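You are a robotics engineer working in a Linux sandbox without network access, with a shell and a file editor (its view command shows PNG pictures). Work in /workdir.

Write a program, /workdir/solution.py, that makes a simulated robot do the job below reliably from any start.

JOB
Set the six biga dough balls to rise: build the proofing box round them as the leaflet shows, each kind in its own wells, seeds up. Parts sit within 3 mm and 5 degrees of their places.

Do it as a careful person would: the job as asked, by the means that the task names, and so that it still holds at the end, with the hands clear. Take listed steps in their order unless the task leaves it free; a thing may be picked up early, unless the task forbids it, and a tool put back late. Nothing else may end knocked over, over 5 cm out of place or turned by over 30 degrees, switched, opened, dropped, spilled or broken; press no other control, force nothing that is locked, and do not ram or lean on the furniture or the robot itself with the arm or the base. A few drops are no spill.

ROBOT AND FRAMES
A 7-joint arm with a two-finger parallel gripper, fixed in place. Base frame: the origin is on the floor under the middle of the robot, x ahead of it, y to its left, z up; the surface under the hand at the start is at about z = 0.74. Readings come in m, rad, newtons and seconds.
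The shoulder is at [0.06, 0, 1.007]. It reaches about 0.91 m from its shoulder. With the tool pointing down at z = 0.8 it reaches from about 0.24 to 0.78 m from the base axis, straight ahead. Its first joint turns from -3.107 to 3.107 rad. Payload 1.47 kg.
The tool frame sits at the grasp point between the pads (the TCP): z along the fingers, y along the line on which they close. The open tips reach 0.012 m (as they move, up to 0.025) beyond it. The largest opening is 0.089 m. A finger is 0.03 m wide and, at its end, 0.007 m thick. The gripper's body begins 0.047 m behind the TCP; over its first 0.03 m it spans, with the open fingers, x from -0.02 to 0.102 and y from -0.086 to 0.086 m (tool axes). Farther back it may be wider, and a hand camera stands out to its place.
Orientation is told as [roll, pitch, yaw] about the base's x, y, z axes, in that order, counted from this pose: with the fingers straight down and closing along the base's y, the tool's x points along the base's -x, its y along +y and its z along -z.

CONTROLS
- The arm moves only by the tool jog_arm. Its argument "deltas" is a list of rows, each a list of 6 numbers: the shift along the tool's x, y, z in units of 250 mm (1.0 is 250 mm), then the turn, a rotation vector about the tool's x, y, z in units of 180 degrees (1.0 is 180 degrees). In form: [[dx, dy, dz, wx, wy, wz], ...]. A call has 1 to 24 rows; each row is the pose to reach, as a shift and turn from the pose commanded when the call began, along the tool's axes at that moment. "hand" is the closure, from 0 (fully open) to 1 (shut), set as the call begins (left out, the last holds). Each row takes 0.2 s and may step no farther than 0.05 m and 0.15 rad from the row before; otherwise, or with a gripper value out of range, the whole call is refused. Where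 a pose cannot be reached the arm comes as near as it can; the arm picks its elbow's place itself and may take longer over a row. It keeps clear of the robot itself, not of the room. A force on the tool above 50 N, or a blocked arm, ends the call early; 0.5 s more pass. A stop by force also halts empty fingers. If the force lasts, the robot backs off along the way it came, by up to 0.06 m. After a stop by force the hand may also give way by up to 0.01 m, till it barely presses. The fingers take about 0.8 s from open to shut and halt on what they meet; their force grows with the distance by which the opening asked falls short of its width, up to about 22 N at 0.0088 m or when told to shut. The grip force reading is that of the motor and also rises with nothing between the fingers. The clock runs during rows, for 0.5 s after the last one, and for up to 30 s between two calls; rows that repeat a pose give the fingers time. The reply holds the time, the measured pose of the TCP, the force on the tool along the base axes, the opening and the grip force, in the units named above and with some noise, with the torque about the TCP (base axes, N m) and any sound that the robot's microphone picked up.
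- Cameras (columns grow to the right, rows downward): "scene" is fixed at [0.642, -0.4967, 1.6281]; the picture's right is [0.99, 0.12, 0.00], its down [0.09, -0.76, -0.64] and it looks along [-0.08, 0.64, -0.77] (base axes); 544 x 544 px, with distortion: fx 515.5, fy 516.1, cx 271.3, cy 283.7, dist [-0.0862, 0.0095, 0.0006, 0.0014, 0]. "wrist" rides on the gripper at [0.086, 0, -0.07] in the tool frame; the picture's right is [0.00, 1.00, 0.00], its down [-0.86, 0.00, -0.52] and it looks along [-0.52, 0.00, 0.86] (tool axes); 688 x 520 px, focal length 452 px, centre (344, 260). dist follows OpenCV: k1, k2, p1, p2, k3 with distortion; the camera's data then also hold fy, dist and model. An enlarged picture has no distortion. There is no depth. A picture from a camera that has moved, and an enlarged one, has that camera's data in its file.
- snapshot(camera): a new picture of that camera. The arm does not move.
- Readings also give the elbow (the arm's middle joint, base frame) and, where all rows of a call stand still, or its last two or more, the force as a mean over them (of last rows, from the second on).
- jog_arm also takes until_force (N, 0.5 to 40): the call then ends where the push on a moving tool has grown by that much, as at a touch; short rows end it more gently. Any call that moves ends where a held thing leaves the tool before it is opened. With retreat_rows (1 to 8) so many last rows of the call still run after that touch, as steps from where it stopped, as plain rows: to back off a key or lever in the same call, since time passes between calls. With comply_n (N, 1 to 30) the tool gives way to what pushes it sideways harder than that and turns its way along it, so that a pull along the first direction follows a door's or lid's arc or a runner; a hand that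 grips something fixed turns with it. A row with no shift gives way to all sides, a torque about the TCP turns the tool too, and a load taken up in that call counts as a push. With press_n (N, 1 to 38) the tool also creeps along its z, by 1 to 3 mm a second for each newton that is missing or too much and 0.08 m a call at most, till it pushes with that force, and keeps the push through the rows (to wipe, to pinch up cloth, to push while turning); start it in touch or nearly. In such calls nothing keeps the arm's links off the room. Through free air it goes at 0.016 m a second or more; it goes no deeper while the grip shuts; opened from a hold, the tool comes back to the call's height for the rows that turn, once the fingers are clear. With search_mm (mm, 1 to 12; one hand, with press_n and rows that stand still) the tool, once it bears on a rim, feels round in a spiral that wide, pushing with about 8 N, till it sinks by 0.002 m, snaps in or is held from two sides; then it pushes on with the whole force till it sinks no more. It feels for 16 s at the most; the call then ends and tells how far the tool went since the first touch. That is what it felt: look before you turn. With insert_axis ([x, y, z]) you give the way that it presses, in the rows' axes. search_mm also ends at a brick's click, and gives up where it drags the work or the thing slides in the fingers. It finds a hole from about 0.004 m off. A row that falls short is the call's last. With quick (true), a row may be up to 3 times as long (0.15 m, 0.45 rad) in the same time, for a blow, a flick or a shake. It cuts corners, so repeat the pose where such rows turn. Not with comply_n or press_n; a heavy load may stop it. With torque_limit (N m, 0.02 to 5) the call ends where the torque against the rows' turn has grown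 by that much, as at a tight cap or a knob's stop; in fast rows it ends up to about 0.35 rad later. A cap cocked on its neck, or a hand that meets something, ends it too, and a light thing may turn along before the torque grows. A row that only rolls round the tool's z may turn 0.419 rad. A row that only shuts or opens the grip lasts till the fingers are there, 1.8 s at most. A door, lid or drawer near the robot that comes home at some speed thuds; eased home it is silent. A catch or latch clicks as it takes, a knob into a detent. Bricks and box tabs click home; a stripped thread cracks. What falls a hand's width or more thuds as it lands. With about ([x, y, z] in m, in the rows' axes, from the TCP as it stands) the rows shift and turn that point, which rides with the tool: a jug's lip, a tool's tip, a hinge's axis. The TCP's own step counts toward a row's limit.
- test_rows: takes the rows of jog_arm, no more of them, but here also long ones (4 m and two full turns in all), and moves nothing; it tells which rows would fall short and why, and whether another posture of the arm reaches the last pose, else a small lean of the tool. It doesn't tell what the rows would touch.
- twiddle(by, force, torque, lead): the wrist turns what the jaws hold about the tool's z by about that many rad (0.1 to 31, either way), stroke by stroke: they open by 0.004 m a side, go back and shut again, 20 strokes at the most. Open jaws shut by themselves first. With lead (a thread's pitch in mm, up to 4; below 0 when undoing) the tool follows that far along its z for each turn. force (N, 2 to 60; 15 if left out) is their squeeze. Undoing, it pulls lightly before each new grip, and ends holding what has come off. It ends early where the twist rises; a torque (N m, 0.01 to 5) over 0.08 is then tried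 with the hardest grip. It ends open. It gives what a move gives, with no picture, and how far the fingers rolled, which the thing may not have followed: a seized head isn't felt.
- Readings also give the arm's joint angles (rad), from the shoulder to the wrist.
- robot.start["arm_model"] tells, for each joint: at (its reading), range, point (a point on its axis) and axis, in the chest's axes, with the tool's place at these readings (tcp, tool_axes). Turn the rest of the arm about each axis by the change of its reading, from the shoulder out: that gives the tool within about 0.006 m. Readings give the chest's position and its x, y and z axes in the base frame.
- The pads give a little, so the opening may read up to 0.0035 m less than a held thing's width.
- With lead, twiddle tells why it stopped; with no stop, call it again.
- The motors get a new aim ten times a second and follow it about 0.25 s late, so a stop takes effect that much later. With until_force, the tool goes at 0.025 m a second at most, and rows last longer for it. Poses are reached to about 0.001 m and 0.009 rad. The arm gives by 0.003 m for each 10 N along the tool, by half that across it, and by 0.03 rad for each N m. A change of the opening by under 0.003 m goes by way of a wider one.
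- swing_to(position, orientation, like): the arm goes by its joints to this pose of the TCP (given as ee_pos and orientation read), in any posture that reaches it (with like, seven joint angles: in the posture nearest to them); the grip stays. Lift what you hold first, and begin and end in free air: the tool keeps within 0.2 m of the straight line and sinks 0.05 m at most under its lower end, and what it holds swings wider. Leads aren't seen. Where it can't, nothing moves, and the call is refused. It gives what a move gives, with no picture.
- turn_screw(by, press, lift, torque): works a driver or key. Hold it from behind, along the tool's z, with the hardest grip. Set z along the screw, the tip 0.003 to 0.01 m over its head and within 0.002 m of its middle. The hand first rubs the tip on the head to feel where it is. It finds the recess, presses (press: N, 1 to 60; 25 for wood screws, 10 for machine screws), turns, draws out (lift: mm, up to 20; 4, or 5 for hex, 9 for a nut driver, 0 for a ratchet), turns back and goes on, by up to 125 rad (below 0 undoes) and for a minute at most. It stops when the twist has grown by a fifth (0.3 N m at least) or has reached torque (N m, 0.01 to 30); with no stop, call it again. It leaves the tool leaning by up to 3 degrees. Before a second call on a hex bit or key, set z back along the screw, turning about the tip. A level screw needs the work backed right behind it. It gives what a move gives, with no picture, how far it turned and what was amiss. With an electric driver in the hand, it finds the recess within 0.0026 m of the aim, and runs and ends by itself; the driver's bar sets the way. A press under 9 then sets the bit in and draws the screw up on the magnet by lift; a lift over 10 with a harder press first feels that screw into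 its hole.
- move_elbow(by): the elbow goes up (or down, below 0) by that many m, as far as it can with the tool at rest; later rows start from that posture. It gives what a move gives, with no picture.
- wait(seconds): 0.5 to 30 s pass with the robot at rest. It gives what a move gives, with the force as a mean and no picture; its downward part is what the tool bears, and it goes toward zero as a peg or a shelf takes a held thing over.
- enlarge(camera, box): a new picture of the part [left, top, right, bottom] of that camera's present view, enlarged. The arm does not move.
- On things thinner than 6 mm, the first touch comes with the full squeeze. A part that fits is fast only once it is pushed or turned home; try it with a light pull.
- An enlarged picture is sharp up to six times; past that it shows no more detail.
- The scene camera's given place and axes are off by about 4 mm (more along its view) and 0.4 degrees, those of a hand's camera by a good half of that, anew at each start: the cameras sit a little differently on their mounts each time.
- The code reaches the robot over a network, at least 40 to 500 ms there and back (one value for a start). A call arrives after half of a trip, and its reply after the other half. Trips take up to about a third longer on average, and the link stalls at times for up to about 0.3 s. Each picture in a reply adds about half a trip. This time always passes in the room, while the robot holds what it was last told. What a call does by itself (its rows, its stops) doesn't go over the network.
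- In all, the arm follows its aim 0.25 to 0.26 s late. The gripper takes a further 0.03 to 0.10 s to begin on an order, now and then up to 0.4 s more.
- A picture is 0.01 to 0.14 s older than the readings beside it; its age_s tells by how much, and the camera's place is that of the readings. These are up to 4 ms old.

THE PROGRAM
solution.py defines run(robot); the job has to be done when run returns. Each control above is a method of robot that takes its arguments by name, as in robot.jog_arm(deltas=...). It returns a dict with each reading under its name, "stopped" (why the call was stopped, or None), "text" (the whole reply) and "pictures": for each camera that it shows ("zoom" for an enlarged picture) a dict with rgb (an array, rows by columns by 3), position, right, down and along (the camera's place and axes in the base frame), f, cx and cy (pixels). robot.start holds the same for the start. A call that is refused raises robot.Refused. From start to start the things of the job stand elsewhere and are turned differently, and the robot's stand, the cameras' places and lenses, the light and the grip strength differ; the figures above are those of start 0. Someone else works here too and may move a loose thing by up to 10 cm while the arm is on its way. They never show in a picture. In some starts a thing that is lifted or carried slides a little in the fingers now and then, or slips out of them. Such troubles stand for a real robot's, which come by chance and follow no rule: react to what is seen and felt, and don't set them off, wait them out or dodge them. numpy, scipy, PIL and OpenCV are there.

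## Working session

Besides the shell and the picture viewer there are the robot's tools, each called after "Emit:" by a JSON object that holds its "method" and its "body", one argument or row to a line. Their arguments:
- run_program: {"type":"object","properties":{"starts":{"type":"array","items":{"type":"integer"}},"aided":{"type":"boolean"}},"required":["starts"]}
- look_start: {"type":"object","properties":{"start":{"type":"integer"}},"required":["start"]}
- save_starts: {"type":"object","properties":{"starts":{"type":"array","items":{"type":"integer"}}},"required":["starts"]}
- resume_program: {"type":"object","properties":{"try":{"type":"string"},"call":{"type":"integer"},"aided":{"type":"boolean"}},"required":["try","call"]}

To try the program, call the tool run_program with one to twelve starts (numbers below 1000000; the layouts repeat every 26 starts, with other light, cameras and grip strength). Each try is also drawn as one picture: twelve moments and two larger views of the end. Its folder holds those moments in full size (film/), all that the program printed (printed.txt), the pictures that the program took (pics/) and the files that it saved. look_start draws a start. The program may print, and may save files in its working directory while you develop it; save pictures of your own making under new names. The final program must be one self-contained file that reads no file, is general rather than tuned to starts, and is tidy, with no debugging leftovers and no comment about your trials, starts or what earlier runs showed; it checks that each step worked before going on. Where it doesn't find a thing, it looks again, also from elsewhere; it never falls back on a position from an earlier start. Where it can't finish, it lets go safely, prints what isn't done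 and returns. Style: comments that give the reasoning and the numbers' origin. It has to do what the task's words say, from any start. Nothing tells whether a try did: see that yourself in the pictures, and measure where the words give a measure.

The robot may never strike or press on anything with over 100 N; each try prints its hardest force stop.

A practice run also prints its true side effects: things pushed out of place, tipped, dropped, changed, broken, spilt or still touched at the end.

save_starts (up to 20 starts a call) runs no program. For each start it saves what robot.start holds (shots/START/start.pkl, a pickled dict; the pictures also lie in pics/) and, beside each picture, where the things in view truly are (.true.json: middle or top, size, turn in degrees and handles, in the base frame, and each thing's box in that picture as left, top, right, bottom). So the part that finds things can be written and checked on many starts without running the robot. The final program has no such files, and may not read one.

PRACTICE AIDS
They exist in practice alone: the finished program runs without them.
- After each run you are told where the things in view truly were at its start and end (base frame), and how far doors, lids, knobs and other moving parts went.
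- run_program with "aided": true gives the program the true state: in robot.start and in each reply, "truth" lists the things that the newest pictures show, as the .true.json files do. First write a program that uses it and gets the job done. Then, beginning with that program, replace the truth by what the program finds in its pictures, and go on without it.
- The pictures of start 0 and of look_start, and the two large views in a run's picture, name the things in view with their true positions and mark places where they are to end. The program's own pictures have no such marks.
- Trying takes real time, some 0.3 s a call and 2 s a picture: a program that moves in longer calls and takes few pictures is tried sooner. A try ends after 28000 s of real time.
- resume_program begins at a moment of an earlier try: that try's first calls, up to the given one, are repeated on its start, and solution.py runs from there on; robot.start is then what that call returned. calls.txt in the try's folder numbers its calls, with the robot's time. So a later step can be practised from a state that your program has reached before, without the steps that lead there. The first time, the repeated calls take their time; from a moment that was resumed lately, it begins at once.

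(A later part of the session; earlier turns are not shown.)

```bash
cd /workdir; kill -- -$(cat /tmp/bash_jobs.1000/fded73cf60ea/pid); cat dev/src/30_shapes.py dev/src/40_parts.py
```

```text
# --------------------------------------------------------------------------------------
# Shapes
# --------------------------------------------------------------------------------------

def along(a, b, spacing):
    """Evenly spaced points between a and b, half a space in from the ends."""
    count = max(int(round(np.linalg.norm(b - a) / spacing)), 1)
    return a + ((np.arange(count) + 0.5) / count)[:, None] * (b - a)


class Solid:
    """A convex body, with points along its edges from which its outline is chosen."""

    def __init__(self, corners):
        self.corners = np.asarray(corners, float)
        hull = ConvexHull(self.corners)
        self.faces = self.corners[hull.simplices]
        self.planes = np.unique(hull.equations.round(7), axis=0)
        self.middle = self.corners.mean(0)
        self.radius = np.linalg.norm(self.corners - self.middle, axis=1).max()
        rows = []
        for face, neighbours in enumerate(hull.neighbors):
            for k, other in enumerate(neighbours):
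                n1, n2 = hull.equations[[face, other], :3]
                if other > face and n1 @ n2 < 0.99999:
                    a, b = np.delete(self.faces[face], k, axis=0)
                    rows += [(p, unit(b - a), n1, n2) for p in along(a, b, 1.5 * MM)]
        self.edges = np.array(rows)

    def outline(self, eye):
        """Rows of (point, tangent, outward direction) on the outline seen from eye."""
        point, tangent, n1, n2 = self.edges.transpose(1, 0, 2)
        sight = eye - point
        rim = (np.sum(n1 * sight, 1) > 0) != (np.sum(n2 * sight, 1) > 0)
        return np.stack([point, tangent, n1 + n2], 1)[rim]

    def entry(self, eye, points):
        """Where the rays from eye to the points enter: 1 at the point, inf for a miss."""
        rays, result = points - eye, np.full(len(points), np.inf)
        near = np.linalg.norm(np.cross(unit(rays), self.middle - eye), axis=1) < self.radius
        height = self.planes[:, :3] @ eye + self.planes[:, 3]
        rate = rays[near] @ self.planes[:, :3].T
        t = -height / np.where(np.abs(rate) < 1e-12, 1e-12, rate)
        enter = np.where(rate <= -1e-12, t, 0).max(1)
        leave = np.where(rate > -1e-12, t, np.inf).min(1)
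        result[near] = np.where(enter < leave, enter, np.inf)
        return result

    def surface(self, spacing):
        """Points all over the surface."""
        points = []
        for a, b, c in self.faces:
            n = int(max(np.linalg.norm([b - a, c - a, c - b], axis=1)) / spacing) + 1
            i, j = np.triu_indices(n + 1)
            points.append(a + np.outer(i / n, b - a) + np.outer(1 - j / n, c - a))
        points = np.vstack(points)
        return points[np.unique((points / spacing).round(), axis=0, return_index=True)[1]]


def block(x, y, z, bevel=0.0):
    """A box from three (low, high) pairs in mm."""
    corners = np.array(list(itertools.product(x, y, z)), float)
    inward = bevel * np.sign(corners.mean(0) - corners)
    return Solid(np.vstack([corners + inward * (1 - axis) for axis in np.eye(3)]) * MM)


def lathe(profile, sides=32, x=0.0, y=0.0):
    """A round body from (radius, height) pairs in mm."""
    return Solid(np.array([(*p, z) for r, z in profile for p in circle(r, x, y, sides)]) * MM)


def marked(corners, z, sign=1, closed=True):
    """Edge points of a level polygon (mm). With sign 1 the polygon's left side, its inside
    when it runs anticlockwise, is the brighter one."""
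    corners = np.array([(x, y, z) for x, y in corners]) * MM
    ends = np.roll(corners, -1, 0) if closed else corners[1:]
    return np.array([(p, unit(b - a), sign * np.cross(unit(b - a), UP))
                     for a, b in zip(corners, ends) for p in along(a, b, 1.5 * MM)])


def circle(radius, x=0.0, y=0.0, sides=48):
    angles = np.arange(sides) * 2 * np.pi / sides
    return np.c_[x + radius * np.cos(angles), y + radius * np.sin(angles)]


GREY, BLUE = (0.33, 0.33, 0.33), (-1, 0, 1)


def coloured(rows, colour):
    return np.concatenate([rows, np.broadcast_to(colour, (len(rows), 1, 3))], 1)


class Shape:
    """What a part looks like and how much room it takes.

    solids give its outline (with outlined, only so many of them); colour is the mix of R, G
    and B that is higher on the part than beside it (0: any change of colour is an edge). marks
    are further edges of that colour, shades those between bright and dark. rough tells how
    exact the edges are (mm); bulk takes up room but is not seen."""

    def __init__(self, solids, colour, marks=(), shades=(), outlined=None, bulk=(), rough=0.2,
                 spacing=3):
        self.solids, self.outlined = solids, solids[:outlined]
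        self.colour, self.rough = colour, rough * MM
        self.marks = np.vstack([np.zeros((0, 4, 3))] + [coloured(rows, colour) for rows in marks]
                               + [coloured(rows, GREY) for rows in shades])
        self.cloud = np.vstack([s.surface(spacing * MM) for s in [*solids, *bulk]])
        self.box = np.array([self.cloud.min(0), self.cloud.max(0)])
        self.corners = np.array(list(itertools.product(*self.box.T)))
        self.middle, self.radius = self.box.mean(0), np.linalg.norm(self.box[1] - self.box[0]) / 2

    def entry(self, eye, points):
        if not (unit(points - eye) @ (self.middle - eye) + 1e-9).clip(0).max(initial=0) ** 2 \
                > np.sum(np.square(self.middle - eye)) - self.radius ** 2:
            return np.full(len(points), np.inf)         # all rays pass far from the part
        return np.min([s.entry(eye, points) for s in self.solids], axis=0)

    def edges(self, eye):
        """Rows of (point, tangent, outward direction, colour) on the edges that can be seen
        from eye, all in the part's own frame."""
        rows = self.marks
        if self.outlined:
            outline = np.vstack([s.outline(eye) for s in self.outlined])
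            point, tangent, outward = outline.transpose(1, 0, 2)
            side = unit(np.cross(tangent, point - eye))
            side *= np.sign(np.sum(side * outward, 1))[:, None]
            # An outline counts only where the part does not go on beside it.
            alone = np.isinf(np.minimum(self.entry(eye, point + 0.3 * MM * side),
                                        self.entry(eye, point + 1.5 * MM * side)))
            rows = np.vstack([rows, coloured(np.stack([point, tangent, side], 1)[alone], self.colour)])
        reach = np.linalg.norm(rows[:, 0] - eye, axis=1)
        return rows[(1 - self.entry(eye, rows[:, 0])) * reach < 1.0 * MM]


# Sizes in mm, measured on the parts with the hand's camera. Each part's origin is the
# middle of its underside, with x along its length.
CORNERS = ((1, 1), (-1, 1), (-1, -1), (1, -1))
PLATE_TOP, POST_TOP, LID_TOP = 20.0, 118.0, 123.0


def mirrored(x, y):
    """A rectangle of the first quadrant, repeated in all four."""
    return [(sx * np.array(x), sy * np.array(y)) for sx, sy in CORNERS]


def make_base():
    """Plate and posts. Each post has two slots between thin lips."""
    tops = (mirrored((109.5, 123), (79.5, 93))
            + mirrored((102.5, 109.5), (79.5, 82.3)) + mirrored((102.5, 109.5), (88.7, 93))
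            + mirrored((109.5, 112.3), (72.5, 79.5)) + mirrored((118.7, 123), (72.5, 79.5)))
    solids = [block((-123.2, 123.2), (-93.2, 93.2), (0, PLATE_TOP), 1.3)]
    solids += [block(x, y, (PLATE_TOP, POST_TOP)) for x, y in tops]
    rim = [(102.5, 93), (102.5, 88.7), (109.5, 88.7), (109.5, 82.3), (102.5, 82.3),
           (102.5, 79.5), (109.5, 79.5), (109.5, 72.5), (112.3, 72.5), (112.3, 79.5),
           (118.7, 79.5), (118.7, 72.5), (123, 72.5), (123, 93)]
    marks = [marked(np.array(rim) * (sx, sy), POST_TOP, sx * sy) for sx, sy in CORNERS]
    seat = [(84.5, 38.5), (101, 38.5), (101, 61.5), (84.5, 61.5), (84.5, 57.7), (97, 57.7),
            (97, 42.3), (84.5, 42.3)]
    corner = [(61, 12), (65, 12), (65, 32), (45, 32), (45, 28), (61, 28)]
    for (rim, top), (sx, sy) in itertools.product(((seat, 29.7), (corner, 25.7)), CORNERS):
        marks.append(marked(np.array(rim) * (sx, sy), top, sx * sy))
    return Shape(solids, (0.5, 0, 0.5), marks, outlined=1)


def make_pan():
    """A floor, a thin wall, and a ring round each well. The metal mirrors the room, so only
    the flat tops of wall and rings, which are always bright, are used as edges."""
    solids = [block((-101, 101), (-71, 71), (0, 3))]
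    for s in (1, -1):
        solids += [block((-100, 100), (s * 71, s * 73), (0, 23.7)),
                   block((s * 101, s * 103), (-70, 70), (0, 23.7))]
    marks = []
    for out, sign in ((2.1, 1), (-0.1, -1)):
        for s in (1, -1):
            marks += [marked(s * np.array([(88, 71 + out), (-88, 71 + out)]), 23.7, sign, False),
                      marked(s * np.array([(101 + out, -58), (101 + out, 58)]), 23.7, sign, False)]
    for x, y in itertools.product((-WELL_X, 0, WELL_X), (-WELL_Y, WELL_Y)):
        solids.append(lathe([(28, 3), (28, 8.4)], 12, x, y))
        marks += [marked(circle(27.9, x, y), 8.4), marked(circle(25.9, x, y), 8.4, -1)]
    return Shape(solids, GREY, marks, outlined=0)


def make_pane(length):
    """The blue bars along the top and the sides; the glass between them can hardly be seen.

    Seen from above, only the lower ends and the dark seams between the bars tell where the
    pane is lengthwise. They are short, so they are counted several times."""
    x, y = length / 2, (-2.5, 2.5)
    bars = [block((-x, x), y, (86, 98)), block((-x, 12 - x), y, (0, 98)), block((x - 12, x), y, (0, 98))]
    ends = [marked([(s * x, -2), (s * x, 2)], 0, s, False) for s in (1, -1)]
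    seams = [marked([(at + 0.2 * s, -2), (at + 0.2 * s, 2)], 98, -s, False)
             for at in (x - 12, 12 - x) for s in (1, -1)]
    return Shape(bars, BLUE, 6 * ends, 3 * seams, bulk=[block((-x, x), (-1, 1), (0, 98))])


def make_lid():
    """The blue frame, with a bevel down to the glass, and the knob's pale top with its hole.
    A lip 9 mm deep under the frame drops into the box."""
    rings = [(np.array(CORNERS) * (x, y), z) for x, y, z in
             ((123.2, 93.1, 9), (123.2, 93.1, 13.75), (105, 75, 13.75), (103.4, 73.4, 13))]
    bars = [Solid(np.array([(*ring[k + j], z) for j in (-1, 0) for ring, z in rings]) * MM)
            for k in range(4)]
    knob = [marked(circle(17.1), KNOB_TOP), marked(circle(3.25), KNOB_TOP - 2, -1)]
    return Shape(bars, BLUE, shades=3 * knob, rough=0.4,
                 bulk=[block((-109, 109), (-79, 79), (0, 13)), lathe([(17.2, 13), (17.2, KNOB_TOP)])])


WELL_X, WELL_Y, WELL_FLOOR, PAN_LEVEL, KNOB_TOP = 64.2, 33.0, 4.0, 40.0, 37.4
BASE, PAN, LID = make_base(), make_pan(), make_lid()
LONG_PANE, SHORT_PANE = make_pane(217), make_pane(157)
TILE = Shape([block((-60, 60), (-27, 27), (0, 17), 0.9)], (1, -1, 0), rough=0.3)
RAIL = Shape([block((-96, 96), (-7, 7), (0, 20), 0.6)], (1, 0, -1))
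BALL = Shape([lathe([(15, 0), (21.4, 3.7), (24, 7.7), (24.7, 13.7), (24.7, 19.7), (23, 23.7),
                     (20.1, 27.7), (17.5, 30.7), (11, 33.8), (1, 35.5)], 48)], 0, rough=0.6)
THERMOMETER = Shape([lathe([(0.9, 0), (2.5, 2.3), (2.5, 58.5)], 16),
                     lathe([(19.6, 58.5), (21, 60), (21, 70.5), (19.2, 71.8)], 48)],
                    0, shades=[marked(circle(19.1), 71.8)])
THERMOMETER_HEAD = np.array([0, 0, 65]) * MM
BLOCK = Shape([block((-24, 24), (-24, 24), (0, 65))], (1, -1, 0))
RACK = Shape([block((-58, 58), (-76, 76), (0, 32))], (1, 0, -1), rough=1.5)
BOARD = Shape([block((-120, 120), (-77.5, 77.5), (0, 12))], (1, -1, 0))
LEAFLET = Shape([Solid(np.array([(x, y, z) for x in (-210, 210)
                                 for y, z in ((-40, 0), (94, 265), (152, 0))]) * MM)],
                (1, -1, 1), spacing=8)      # its origin lies 40 mm in from its front edge
```

```bash
cd /workdir; cat dev/src/80_skills.py
```

```text
# --------------------------------------------------------------------------------------
# Choosing grips
# --------------------------------------------------------------------------------------

APPROACH_PLAY = 10 * MM     # the fingers come down this much wider than the part
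RELEASE_PLAY = 4 * MM       # and leave this much wider, as there is little room in the box
LAST_STRETCH = 0.04         # so far they come and go along their own direction


class Planner(Watcher):
    def reaches(self, tool):
        """Whether the arm can work at this pose and lift a part from there. A grip is chosen
        with more to spare, as the part will not sit in it quite as planned."""
        spare = 0.11 if self.held else 0.16
        if any(self.arm.posture(p, spare) is None for p in (tool, raised(tool, 0.03))):
            return False
        lifted = self.arm.within_reach(at_height(tool, self.ceiling() + 0.1))
        return all(self.arm.posture(p) is not None for p in (backed(tool, LAST_STRETCH), lifted))

    def effort(self, tool, width, play, cloud, limit):
        """How awkward it is to bring the hand, open by width and play, to this pose and to
        close it on width; inf where that is over limit."""
        lean, gap = lean_of(tool), width + play
        least = 4 * MM / max(limit - 3 * lean ** 2, 1e-6)       # the room that limit asks for
        least = max(least, 1.0 * MM)
        if lean > (66 if self.held else 58) * DEG or least > 12 * MM:
            return np.inf
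        room = min(self.room(tool, gap, cloud), 12 * MM)
        if room < least or not self.reaches(tool) or self.room(tool, width, cloud) <= 0:
            return np.inf
        near = backed(tool, LAST_STRETCH)
        top = self.aloft(backed(near, 0.02), gap, False)
        for p in [backed(tool, LAST_STRETCH / 2), near, *Arm.line(near, top)]:
            room = min(room, self.room(p, gap, cloud))
            if room < least:
                return np.inf
        return np.inf if self.arm.posture(top) is None else 4 * MM / room + 3 * lean ** 2

    def best_place(self, thing, in_hand, width, places, limit=99):
        """Of the places, with all the turns that leave the part the same, the easiest."""
        best, chosen = limit, None
        for place in places:
            cloud = self.obstacles(thing, place)
            for turned in thing.kind.turns:
                tool = place @ turned @ inverse(in_hand)
                cost = self.effort(tool, width, RELEASE_PLAY, cloud, best - 0.01)
                if cost < best:
                    best, chosen = cost, place @ turned
        return best, chosen

    def choose_grip(self, thing, where, places, grips=None):
        """The grip that is easiest both for taking a thing at where and for setting it down
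        at one of the places, or None."""
        cloud, placing, best, chosen = self.obstacles(thing, where), {}, 99, None
        grips = thing.kind.grips if grips is None else grips
        for grip in sorted(grips, key=lambda g: g.cost + lean_of(where @ g.taking)):
            # Grips that differ only by a turn that leaves the part the same set it down alike.
            alike = min(tuple((t @ grip.tool).round(4).flat) for t in thing.kind.turns)
            limit = best - grip.cost - placing.get(alike, 0.33) - 0.01
            cost = self.effort(where @ grip.taking, grip.width, APPROACH_PLAY, cloud, limit)
            if cost < limit:
                if alike not in placing:
                    placing[alike] = self.best_place(thing, inverse(grip.tool), grip.width,
                                                     places, best)[0]
                if grip.cost + cost + placing[alike] < best:
                    best, chosen = grip.cost + cost + placing[alike], grip
        return chosen

    def resting_places(self, thing):
        """Places for a thing at the most open spot in easy reach or, if it does not fit
        there, the place that it came from."""
        spots = self.table[::7]
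        spots = spots[np.abs(np.hypot(*(spots - self.arm.pivots[0, :2]).T) - 0.48) < 0.1]
        sides = ConvexHull(self.table).equations
        room = np.min([KDTree(self.obstacles(thing)[:, :2]).query(spots)[0],
                       -(spots @ sides[:, :2].T + sides[:, 2]).max(1),
                       self.from_walls(spots) - 0.1], axis=0)       # the hand needs that much
        x, y = spots[room.argmax()]
        if room.max() < thing.kind.shape.radius + 0.01:
            return [thing.home]
        if thing.kind is K_THERMOMETER:
            # With its stem pointing away, the hand leans outward to take it.
            outward = np.r_[x, y] - self.arm.pivots[0, :2]
            return [p for p in thermometer_rests(x, y) if p[:2, 2] @ outward < -0.2][::2]
        return [level(x, y, TABLE, yaw * DEG) for yaw in range(0, 180, 30)]


# --------------------------------------------------------------------------------------
# Taking and setting down
# --------------------------------------------------------------------------------------

class Bump(Trouble):
    """The hand touched something where all should be free."""


class BadGrip(Trouble):
    """The part has to be put down and taken anew."""


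class Builder(Planner):
    def creep(self, goal, step=0.02):
        """A straight move near other things. A light touch ends it, and the hand goes back."""
        start = self.arm.aim
        stop = self.arm.jog(Arm.line(start, goal, step) + [goal], until_force=4)
        if stop and distance(self.arm.tool, goal) > 2.5 * MM:
            self.arm.move(start, step=0.02)
            raise Bump("the hand touched something on its way")

    def grasp(self, thing, grip):
        """Closes the hand on a thing, measuring its place twice on the way down."""
        arm, gap = self.arm, grip.width + APPROACH_PLAY
        self.rise()
        if abs(arm.asked_gap - gap) > 1 * MM:
            arm.set_gap(gap)
        self.travel(self.aloft(backed(thing.where @ grip.taking, LAST_STRETCH + 0.02), gap, False))
        views = [self.picture()]
        self.refit(thing, views)
        self.creep(backed(thing.where @ grip.taking, LAST_STRETCH))
        views.append(self.picture())
        # A pane matches fairly well anywhere along its length, so more is asked of it.
        self.refit(thing, views, 3 * MM, sure=0.3 * (thing.kind in PANES))
        self.creep(thing.where @ grip.taking, 5 * MM)
        self.shut_on(thing, grip)

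    def take(self, thing, grip):
        arm = self.arm
        self.grasp(thing, grip)
        self.held, self.grip = thing, grip
        self.in_hand = inverse(arm.tool) @ thing.where @ grip.taking @ inverse(grip.tool)
        thing.home = thing.home if thing.host else thing.where
        thing.host = thing.seat = None
        arm.move(raised(arm.aim, 0.03), step=0.012)
        self.rise()
        self.see_load(6 * MM)

    def shut_on(self, thing, grip):
        """Hard parts get the full grip. Dough gets about half: the force grows with the
        opening asked falling short of the width, by 2.5 N a millimetre."""
        arm, soft = self.arm, thing.kind.shape is BALL
        arm.set_gap(grip.width - (6 if soft else 20) * MM)
        if soft and arm.gap < grip.width - 2 * MM:
            arm.set_gap(arm.gap - 5.5 * MM)
        if not self.holds() or not -(12 if soft else 4.5) * MM < arm.gap - grip.width < 3 * MM:
            note("shut to", arm.gap / MM)
            self.open_and_leave(max(grip.width, arm.gap) + APPROACH_PLAY)
            raise Missing(thing)

    def holds(self):
        return self.arm.gap > self.arm.asked_gap + 1.2 * MM

    def open_and_leave(self, gap):
        self.arm.set_gap(gap)
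        self.held = None
        self.arm.move(backed(self.arm.aim, LAST_STRETCH), step=0.015)
        self.rise()

    def see_load(self, reach):
        """Takes a picture and measures in it how the part sits in the fingers."""
        view, kind = self.picture(), self.held.kind
        view.load, last = [], view.tool @ self.in_hand
        pads = view.tool @ pose((0, 0, tip_depth(view.gap) - 10 * MM))

        def measure(slid, swung):
            """A match from one first guess, rated lower the less likely its movement is."""
            guess = raised(pads @ pose(axes=turn((0, swung * DEG, 0))) @ inverse(pads) @ last, -slid * MM)
            found = fit(kind.shape, guess, [view], kind.hand_slack, reach, frame=pads)
            moved = found.where @ inverse(last)
            shift = (apply(moved, pads[:3, 3]) - pads[:3, 3]) / MM
            doubt = np.linalg.norm(shift * (1, 1, 0.2)) + 0.4 * np.linalg.norm(turn_vector(moved)) / DEG
            return found.support - 0.01 * doubt, found

        # It may have slid down between the pads, or swung about the line that joins them.
        if kind.shape is BALL:
            # Only its size tells a ball's distance, and poorly, so a shift counts as a slide.
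            found = search(BALL, raised(last, -4 * MM), [view], (0, 2 * MM, 6 * MM),
                           axes=turn(UP * yaw_of(pads)), by_hue=True)
        else:
            rated = [measure(0, 0)]
            for swings, enough in (((0,), 0.72), ((-5, 5), 0.6), ((-28, -22, -16, -10, 10, 16, 22, 28), 0.4)):
                if max(score for score, _ in rated) < enough + 0.1 * (kind is not K_PAN):
                    rated += [measure(slid, swung) for slid in (0, 4, 8, 12) for swung in swings]
            found = max(rated, key=lambda r: r[0])[1]
        if not self.holds() or found.support < 0.28:
            raise BadGrip(f"the {kind.name} is not seen in the hand")
        self.in_hand, view.load = inverse(view.tool) @ found.where, [(kind.shape, found.where)]
        return view

    def height_over(self, place):
        return (self.arm.tool @ self.in_hand)[2, 3] - place[2, 3]

    def sink(self, depth, step, force=3):
        """Goes straight down until the load touches; returns whether it did."""
        count = max(int(np.ceil(depth / step)), 1)
        stop = self.arm.jog([raised(self.arm.aim, -depth * (k + 1) / count) for k in range(count)],
                            until_force=force)
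        if not self.holds():
            raise Trouble(f"the {self.held.kind.name} slipped out")
        return bool(stop)

    def enter(self, place, entry):
        """Lowers the load from just over the seat's rim to just under it, if it will go."""
        arm, free = self.arm, self.arm.feel()
        rim = raised(arm.aim, entry - self.height_over(place))
        for sweep in range(3):
            touched = self.sink(arm.aim[2, 3] - rim[2, 3] + 3 * MM, 1 * MM)
            push = arm.feel() - free
            note("entry", touched, push, push[3:] @ place[:3, 1], (self.height_over(place) - entry) / MM)
            if not touched and push[2] < 1.5 and abs(push[3:] @ place[:3, 1]) < 0.1:
                # A pane caught by one end swings in the fingers with hardly any force.
                before = self.in_hand
                if self.held.kind in PANES:
                    self.see_load(3 * MM)
                swung = turn_vector(self.in_hand @ inverse(before))[1]
                note("swung", swung / MM)
                return abs(swung) < 0.014
            if sweep < 2:
                # Caught on the rim: lean on it lightly and sweep across the slot.
                size = (1 + 0.5 * sweep) * MM
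                arm.jog([shifted(rim, place[:3, :3] @ (x * size, y * size, -1.5 * MM))
                         for x in (0, 1, -1) for y in (0, 1, 2, 1, 0, -1, -2, -1)][1:]
                        + [raised(rim, -1.5 * MM)])
        return False

    def bed(self, place, unsure):
        """Lowers the load until it rests, slowly over the last stretch; returns how far it
        then is above its place. A pane rubs in its slots, so it is pushed harder."""
        force = 7 if self.held.kind in PANES else 3
        for _ in range(5):
            before = self.height_over(place)
            if not (before - unsure > 5 * MM and self.sink(before - unsure, 5 * MM, force)):
                self.sink(self.height_over(place) + 3 * MM, 1 * MM, force)
            left = self.height_over(place)
            note("left", left / MM)
            if left < 3 * MM or left > before - 1 * MM:
                break
        return left

    def centre(self, place):
        """The arm wanders by a millimetre or so as it sinks. Where no seat guides the load,
        it is lifted a little and set down again if that has happened."""
        for _ in range(2):
            miss = (place - self.arm.tool @ self.in_hand)[:3, 3] * (1, 1, 0)
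            note("centre", miss / MM)
            if np.linalg.norm(miss) < 1.2 * MM:
                return
            up = raised(self.arm.aim, 2 * MM)
            self.arm.move(up, shifted(up, whole_steps(miss, SHIFT_STEP)))
            self.sink(4 * MM, 1 * MM)

    def let_go(self, place):
        self.relocate(self.held, place)
        self.open_and_leave(self.grip.width + RELEASE_PLAY)

    def easiest(self, places):
        """The place for the load. If it sits deeper in the hand than was planned, the fingers
        may touch before it does, and it then drops the last millimetres."""
        for drop in (0, 2 * MM, 4 * MM):
            place = self.best_place(self.held, self.in_hand, self.grip.width,
                                    [raised(p, drop) for p in places])[1]
            if place is not None:
                return raised(place, -drop)
        raise BadGrip(f"the {self.held.kind.name} cannot be set down as it is held")

    def lay_down(self, places):
        """Puts the load down on the table: at one of the places or else as it hangs.
        It may roll or rock there, so it has to be looked for again."""
        arm, thing = self.arm, self.held
        try:
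            tool = self.easiest(places) @ inverse(self.in_hand)
        except BadGrip:
            tool = pose(axes=tool_axes(arm.bearing(places[0][:3, 3])[0] + np.pi))
            load = apply(tool @ self.in_hand, thing.kind.shape.cloud)
            tool[:3, 3] = places[0][:3, 3] - (*load.mean(0)[:2], min(load[:, 2].min(), -0.025))
        self.travel(self.aloft(tool, arm.gap, True))
        self.creep(raised(tool, 0.025))
        self.sink(0.03, 1.5 * MM)
        self.let_go(arm.tool @ self.in_hand)
        thing.lost = True

    def set_down(self, host, seat):
        """Sets the load in a seat of host. Load and host are measured in the same pictures,
        so the arm's own errors, a millimetre or so, drop out."""
        arm, thing, kind = self.arm, self.held, self.held.kind
        place = self.easiest([host.where @ seat])
        turned = inverse(host.where) @ place
        # A ball that lay askew hangs lower than it seems to.
        unsure = (14 if kind.shape is BALL else 5) * MM
        over = raised(turned, kind.entry + unsure)
        # The camera looks back under the hand, so from beyond the seat it sees more of host.
        # The pan hangs to one side and hides that side, so it is moved farther that way.
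        above = self.aloft(place @ inverse(self.in_hand), arm.gap, True)
        beyond = above[:3, :3] @ (0.05, self.in_hand[1, 3] * (kind is K_PAN), 0) * (1, 1, 0)
        self.travel(next((p for p in (shifted(above, beyond), shifted(above, beyond / 2))
                          if arm.posture(p) is not None), above))
        from_above = self.see_load(6 * MM)
        self.refit(host, [from_above], 5 * MM, HOST_SLACK)
        # The picture tells least well how far the load is from the camera, so further tries
        # are made a little nearer and farther.
        for aside in np.array([0, 1, -1]) * kind.doubt:
            tool = host.where @ over @ inverse(self.in_hand)
            arm.move(at_height(tool, arm.aim[2, 3]))
            self.creep(tool)
            close = self.picture() if kind.shape is BALL else self.see_load(3 * MM)
            # From so near, little of host is left to see.
            self.refit(host, [from_above, close], 3 * MM, HOST_SLACK, sure=-0.15)
            tool = host.where @ over @ inverse(self.in_hand)
            arm.settle(shifted(tool, aside * unit(tool[:3, 0] * (1, 1, 0))), self.in_hand[:3, 3])
            start, place = arm.aim, host.where @ turned
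            if kind.entry == 0 or self.enter(place, kind.entry):
                # With half of its stem in the hole, the thermometer slides home by itself.
                if self.bed(place, unsure) < (kind.entry / 2 if kind is K_THERMOMETER else 3.5 * MM):
                    if kind.entry == 0 or kind is K_LID:
                        self.centre(place)
                    thing.host, thing.seat = host, seat
                    return self.let_go(place)
            arm.move(start, step=0.02)
            if kind.shape is BALL:
                break
        raise BadGrip(f"the {kind.name} does not go in")
```

```bash
cd /workdir; cat dev/src/90_job.py dev/x_run.py dev/x_debug.py
```

```text
# --------------------------------------------------------------------------------------
# The job
# --------------------------------------------------------------------------------------

def seat_at(x, y, z, yaw=0):
    return level(x * MM, y * MM, z * MM, yaw * DEG)


def well(column, row):
    return seat_at(column * WELL_X, row * WELL_Y, WELL_FLOOR)


# The leaflet's steps as (part, what takes it, its seat there). The tile goes in before the
# rails of the same step, which would leave the fingers no room.
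STEPS = [(K_TILE, K_BASE, seat_at(0, 0, PLATE_TOP)),
         (K_RAIL, K_BASE, seat_at(0, 50, PLATE_TOP)), (K_RAIL, K_BASE, seat_at(0, -50, PLATE_TOP)),
         (K_PAN, K_BASE, seat_at(0, 0, PAN_LEVEL)),
         (FLOURED, K_PAN, well(0, 1)), (FLOURED, K_PAN, well(0, -1)),
         (POPPY, K_PAN, well(1, 1)), (POPPY, K_PAN, well(-1, -1)),
         (FLAX, K_PAN, well(-1, 1)), (FLAX, K_PAN, well(1, -1)),
         (K_LONG, K_BASE, seat_at(0, 85.5, PLATE_TOP)),
         (K_LONG, K_BASE, seat_at(0, -85.5, PLATE_TOP)),
         (K_SHORT, K_BASE, seat_at(115.5, 0, PLATE_TOP, 90)),
         (K_SHORT, K_BASE, seat_at(-115.5, 0, PLATE_TOP, 90)),
         (K_LID, K_BASE, seat_at(0, 0, POST_TOP - 8)),
         (K_THERMOMETER, K_LID, seat_at(0, 0, KNOB_TOP - 58.5))]


class Job(Builder):
    drawn = 0.0                             # how far the pane stand has been drawn nearer
    missed = None                           # the thing that was last missed

    def set_stand(self):
        """A pane can only be drawn straight out of its slot, and an upright hand may not
        reach the far ones. Then the stand is slid nearer by its nearest pane, and slid back
        before the last panes leave it."""
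        arm = self.arm
        panes = [t for t in self.things if t.kind in PANES and not t.host and not t.lost]
        handle = min(panes, key=lambda t: arm.bearing(t.where[:3, 3])[1])
        inward = turn(UP * yaw_of(handle.where))[:, 1]
        inward *= np.sign(inward @ (arm.pivots[0] - handle.where[:3, 3]))

        def grips(pane, drawn):
            where = shifted(pane.where, inward * (drawn - self.drawn))
            return [grip for grip in pane.kind.grips if self.reaches(where @ grip.tool)]

        needed = next((d for d in np.arange(0, 0.13, 0.01) if all(grips(t, d) for t in panes)), 0)
        if needed > self.drawn + 2 * MM or (needed < self.drawn - 0.015 and len(panes) <= 2):
            needed += 5 * MM * (needed > 0)
            grip = self.choose_grip(handle, handle.where, [handle.where], grips(handle, needed))
            if not grip:
                raise Bump("there is no way to slide the pane stand")
            self.grasp(handle, grip)
            start = arm.tool
            arm.jog(Arm.line(arm.aim, shifted(arm.aim, inward * (needed - self.drawn)), 5 * MM),
                    until_force=15)
            slid = inward @ (arm.tool - start)[:3, 3]
            note("slid", slid / MM, needed / MM)
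            self.drawn += slid
            for thing in panes + [self.one(K_RACK)]:
                thing.where = shifted(thing.where, inward * slid)
            self.open_and_leave(grip.width + APPROACH_PLAY)

    def fetch(self, kind, host, seat):
        """Takes a part of this kind, in a grip in which it can be set in its seat. Where
        there is none, the part is first laid down in a handier way."""
        goal = host.where @ seat
        loose = [t for t in self.things if t.kind is kind]
        loose = [t for t in loose if t.seat is seat] or [t for t in loose if not t.host]
        # One that has fallen into the box goes first. The outer panes go before the inner
        # ones, as the stand tips and jams when its last pane is drawn from an end.
        loose.sort(key=lambda t: (distance(t.where, host.where) > 0.13,
                                  -distance(t.where, self.one(K_RACK).where)))
        if kind in PANES and not loose[0].host:
            self.set_stand()
        for thing in loose:
            grip = self.choose_grip(thing, thing.where, [goal])
            if grip:
                return self.take(thing, grip)
        for thing in loose:
            places = [p for p in self.resting_places(thing) if self.choose_grip(thing, p, [goal])]
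            grip = self.choose_grip(thing, thing.where, places)
            if grip:
                self.take(thing, grip)
                self.lay_down(places)
                raise Trouble(f"the {kind.name} had to be laid down first")
        raise Bump(f"there is no way to take the {kind.name}")

    def misfit(self, thing, views):
        """What is wrong with how a part sits, if anything, with a margin on the 3 mm and 5 degrees."""
        self.refit(thing.host, views, 3 * MM, HOST_SLACK)
        place = thing.host.where @ thing.seat
        # A height needs two views. A ball that is over its well's middle lies on its floor.
        rise = 3 if len(views) > 1 and thing.kind.shape is not BALL else 0
        slack = thing.kind.rest_slack * (1, 1, rise, 1, 1, 1)
        self.refit(thing, views, slack=slack)
        off = inverse(place) @ thing.where
        skew = abs(wrap(yaw_of(off), np.pi)) if len(thing.kind.turns) == 2 else 0
        note("check", off[:3, 3] / MM, skew / DEG, tilt_of(off) / DEG)
        if np.hypot(*off[:2, 3]) > 2.3 * MM or abs(off[2, 3]) > 2.5 * MM or skew > 2 * DEG:
            return f"the {thing.kind.name} lies {np.linalg.norm(off[:3, 3]) / MM:.1f} mm off"

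    def check(self, thing):
        """Looks whether the part lies in its place: from where the hand is and, if that
        leaves a doubt, from two sides. A ball is only measured well from straight above."""
        place = thing.where
        middle = apply(place, thing.kind.shape.middle)
        views = [self.look_at(middle, 0.2) if thing.kind.shape is BALL else self.picture()]
        try:
            if not self.misfit(thing, views):
                return
        except Missing:
            pass
        self.relocate(thing, place)
        facing = self.arm.bearing(middle)[0] + np.pi
        views = [self.look_at(middle, 0.28, facing + side, CAMERA_LEAN - 20 * DEG)
                 for side in (-1.2, 1.2)] + views * (thing.kind.shape is BALL)
        fault = self.misfit(thing, views)
        if fault:
            raise Trouble(fault)

    def recover(self, trouble):
        print(f"Trying again: {trouble}.")
        note("TROUBLE", trouble)
        if self.held and not self.holds():
            thing, self.held = self.held, None
            thing.where, thing.lost = at_height(self.arm.tool @ self.in_hand, TABLE), True
        elif self.held and isinstance(trouble, BadGrip) and self.held.kind not in PANES:
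            self.lay_down(self.resting_places(self.held))
        if isinstance(trouble, Missing):
            # What sits in the box has most likely been moved along with it.
            along = trouble.thing.host and trouble.thing is not self.missed
            (self.one(K_BASE) if along else trouble.thing).lost = True
            self.missed = trouble.thing
        if isinstance(trouble, Bump):
            self.take_stock()

    def persist(self, action, *arguments):
        """Tries an action until it works. After two hard knocks something unseen is in the
        way, and going on would do harm."""
        trouble = None
        for _ in range(8):
            try:
                if trouble:
                    self.recover(trouble)
                return action(*arguments)
            except (Trouble, self.robot.Refused) as caught:
                trouble = caught
            if self.arm.knocks >= 2 or self.fruitless >= 2:
                break
        raise Trouble(trouble)

    def get_ready(self):
        views = [] if len(self.walls) else self.take_stock()
        self.find(K_BASE)
        self.calibrate(views)

    def put(self, kind, host, seat):
        self.find(K_BASE, host.kind, kind)
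        if not self.held:
            self.fetch(kind, host, seat)
        thing = self.held
        self.set_down(host, seat)
        self.check(thing)

    def step(self, kind, host_kind, seat):
        if kind is K_THERMOMETER:
            self.one(kind).lost = True      # from high up, its thin stem was hardly seen
        self.persist(self.put, kind, self.one(host_kind), seat)

    def stand_back(self):
        """Puts down what is still held, a pane in its stand, and lifts the hand clear."""
        if self.held and self.holds():
            pane = self.held.kind in PANES
            self.lay_down([self.held.home] if pane else self.resting_places(self.held))
        self.held = None
        self.rise()
        self.arm.move(self.arm.within_reach(raised(self.arm.aim, 0.05)))


def run(robot):
    job, done = Job(robot), 0
    try:
        job.persist(job.get_ready)
        for step in STEPS:
            job.step(*step)
            done += 1
        print("The proofing box is built round the six dough balls.")
    except Trouble as trouble:
        print(f"Giving up: {trouble}.")
        print("Not in place: " + ", ".join(kind.name for kind, _, _ in STEPS[done:]) + ".")
    finally:
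        job.stand_back()


def run(robot):
    robot = Spy(robot)
    try: job(robot)
    except Exception: print(traceback.format_exc()[-500:])
    dump()
def job(robot):
    c = Job(robot); first = 0
    if robot.start['clock'] > 1:
        first = resume(c)
    else:
        c.persist(c.get_ready)
        print('lost', [t.kind.name for t in c.things if t.lost])
    LOG.append(('lens', c.lens.fix))
    try:
        for n, step in list(enumerate(STEPS))[first:LAST]:
            if n in SKIP: continue
            note('=====', n, step[0].name, 'after call', robot.n); save(c, n); robot.limit = robot.n + 170
            c.step(*step)
        save(c, LAST); print('DONE', robot.n)
    except Trouble as t:
        print('GIVE UP at', n, t)
    robot.limit = 1e9
    c.stand_back()
LAST = 16; SKIP = ()
import pickle, time, traceback
LOG = []
def note(*a):
    def f(x):
        if isinstance(x, (np.ndarray, list, tuple)):
            try: return np.array2string(np.asarray(x, float), precision=2, suppress_small=True, separator=',').replace(' ', '')
            except Exception: return str(x)
        if isinstance(x, float): return '%.4g' % x
        return str(x)
    with open('log.txt', 'a') as o: o.write(' '.join(f(x) for x in a) + '\n')
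SHAPES = {id(v): k for k, v in list(globals().items()) if isinstance(v, Shape)}
_fit = fit
def fit(shape, where, views, slack, *a, **k):
    r = _fit(shape, where, views, slack, *a, **k)
    fr = k.get('frame', a[2] if len(a) > 2 else None)
    fr = where if fr is None else fr
    d = inverse(fr) @ r.where @ inverse(where) @ fr
    if not QUIET:
        note('  fit', SHAPES.get(id(shape)), [getattr(v, 'n', -1) for v in views], 'd', d[:3, 3] / MM, turn_vector(d) / MM, 'sup %.2f %.2f' % (r.support, r.firm), 'at', r.where[:3, 3] / MM, '%.2f' % (yaw_of(r.where) / DEG))
        LOG.append(('fit', SHAPES.get(id(shape)), where, r.where, [getattr(v, 'n', -1) for v in views], views[0].lens.fix.copy(), r.support, fr, slack))
    return r
_search = search
def search(shape, where, views, spans, *a, **k):
    r = _search(shape, where, views, spans, *a, **k)
    if not QUIET:
        note('  search', SHAPES.get(id(shape)), [getattr(v, 'n', -1) for v in views], 'd', (r.where - where)[:3, 3] / MM, 'sup %.2f %.2f' % (r.support, r.firm), 'at', r.where[:3, 3] / MM)
        LOG.append(('fit', SHAPES.get(id(shape)), where, r.where, [getattr(v, 'n', -1) for v in views], views[0].lens.fix.copy(), r.support, where, spans))
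    return r
QUIET = False; WALL = {}; T0 = time.time()
class Spy:
    limit = 150
    def __init__(s, robot):
        s.r, s.n, s.start, s.Refused, s.truth = robot, 0, robot.start, robot.Refused, {}
        s.keep(robot.start)
        if 'arm_model' not in s.start: note('no arm model'); s.start = {**s.start, 'arm_model': MODEL}
    def keep(s, r):
        for t in r.get('truth', []): s.truth[(t['name'], tuple(np.round(t['centre'], 2)))] = t
    def __getattr__(s, name):
        def call(**k):
            s.n += 1
            if s.n > s.limit: raise SystemError('call limit')
            t0 = time.time(); r = getattr(s.r, name)(**k); s.keep(r); s.last = r
            WALL[name] = WALL.get(name, 0) + time.time() - t0
            if name in ('snapshot', 'enlarge'): note('#%d' % s.n, name, k)
            else:
                o = {a: b for a, b in k.items() if a not in ('deltas', 'like', 'position', 'orientation')}
                extra = [l for l in r['text'].split('\n') if any(w in l.lower() for w in ('sound', 'heard', 'short', 'left the', 'thud', 'click'))]
                note('#%d' % s.n, '%.1f' % r['clock'], name, len(k.get('deltas', [])), o or '', np.array(r['ee_pos']) / MM, 'F', r['force'], r['moment'], 'gap %.1f/%.0fN' % (r['finger_gap'] / MM, r['gripper_force']), 'q3 %.2f' % r['joint angles'][2], (r['stopped'] or '')[:70], *extra)
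            return r
        return call
_picture = Cell.picture
def picture(self, *a, **k):
    v = _picture(self, *a, **k); v.n = self.robot.n; v.truth = self.robot.last.get('truth')
    LOG.append(('view', v.n, v.tool, v.gap, v.truth))
    return v
Cell.picture = picture
def dump():
    pickle.dump(LOG, open('log.pkl', 'wb'))
def save(c, n):
    si = lambda t: [k for k, s in enumerate(STEPS) if s[2] is t.seat]
    st = dict(n=n, call=c.robot.n, clock=c.arm.reading['clock'], fix=c.lens.fix, cast=c.lens.cast, aim=c.arm.aim, asked=c.arm.asked_gap, table=c.table[::5].astype(np.float16), walls=c.walls, drawn=c.drawn, ee=c.robot.start['ee_pos'],
              model=(c.arm.rest, c.arm.rest_tool, c.arm.pivots, c.arm.axes, c.arm.limits),
              things=[(t.kind.name, t.where, c.things.index(t.host) if t.host else -1, si(t), t.lost) for t in c.things])
    LOG.append(('state', st)); dump(); note('wall %.0f cpu %.0f' % (time.time() - T0, time.process_time()), *['%s %.0f' % x for x in WALL.items()])
def restore(c, st):
    a = c.arm; a.rest, a.rest_tool, a.pivots, a.axes, a.limits = st["model"]
    c.lens.fix, c.lens.cast, c.table = st['fix'], st['cast'], st['table'].astype(float); c.walls = st.get('walls', c.walls); c.drawn = st.get('drawn', 0); c.arm.aim = st['aim']; c.arm.asked_gap = st['asked']
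    for t, (k, w, h, si, lost) in zip(c.things, st['things']):
        t.home = w; t.where, t.host, t.seat, t.lost = w, c.things[h] if h >= 0 else None, STEPS[si[0]][2] if si else None, lost
def resume(c):
    restore(c, STATE); c.robot.n = STATE['call'] - 1; c.robot.start = {**c.robot.start, 'ee_pos': STATE['ee']}
    return STATE['n']
```

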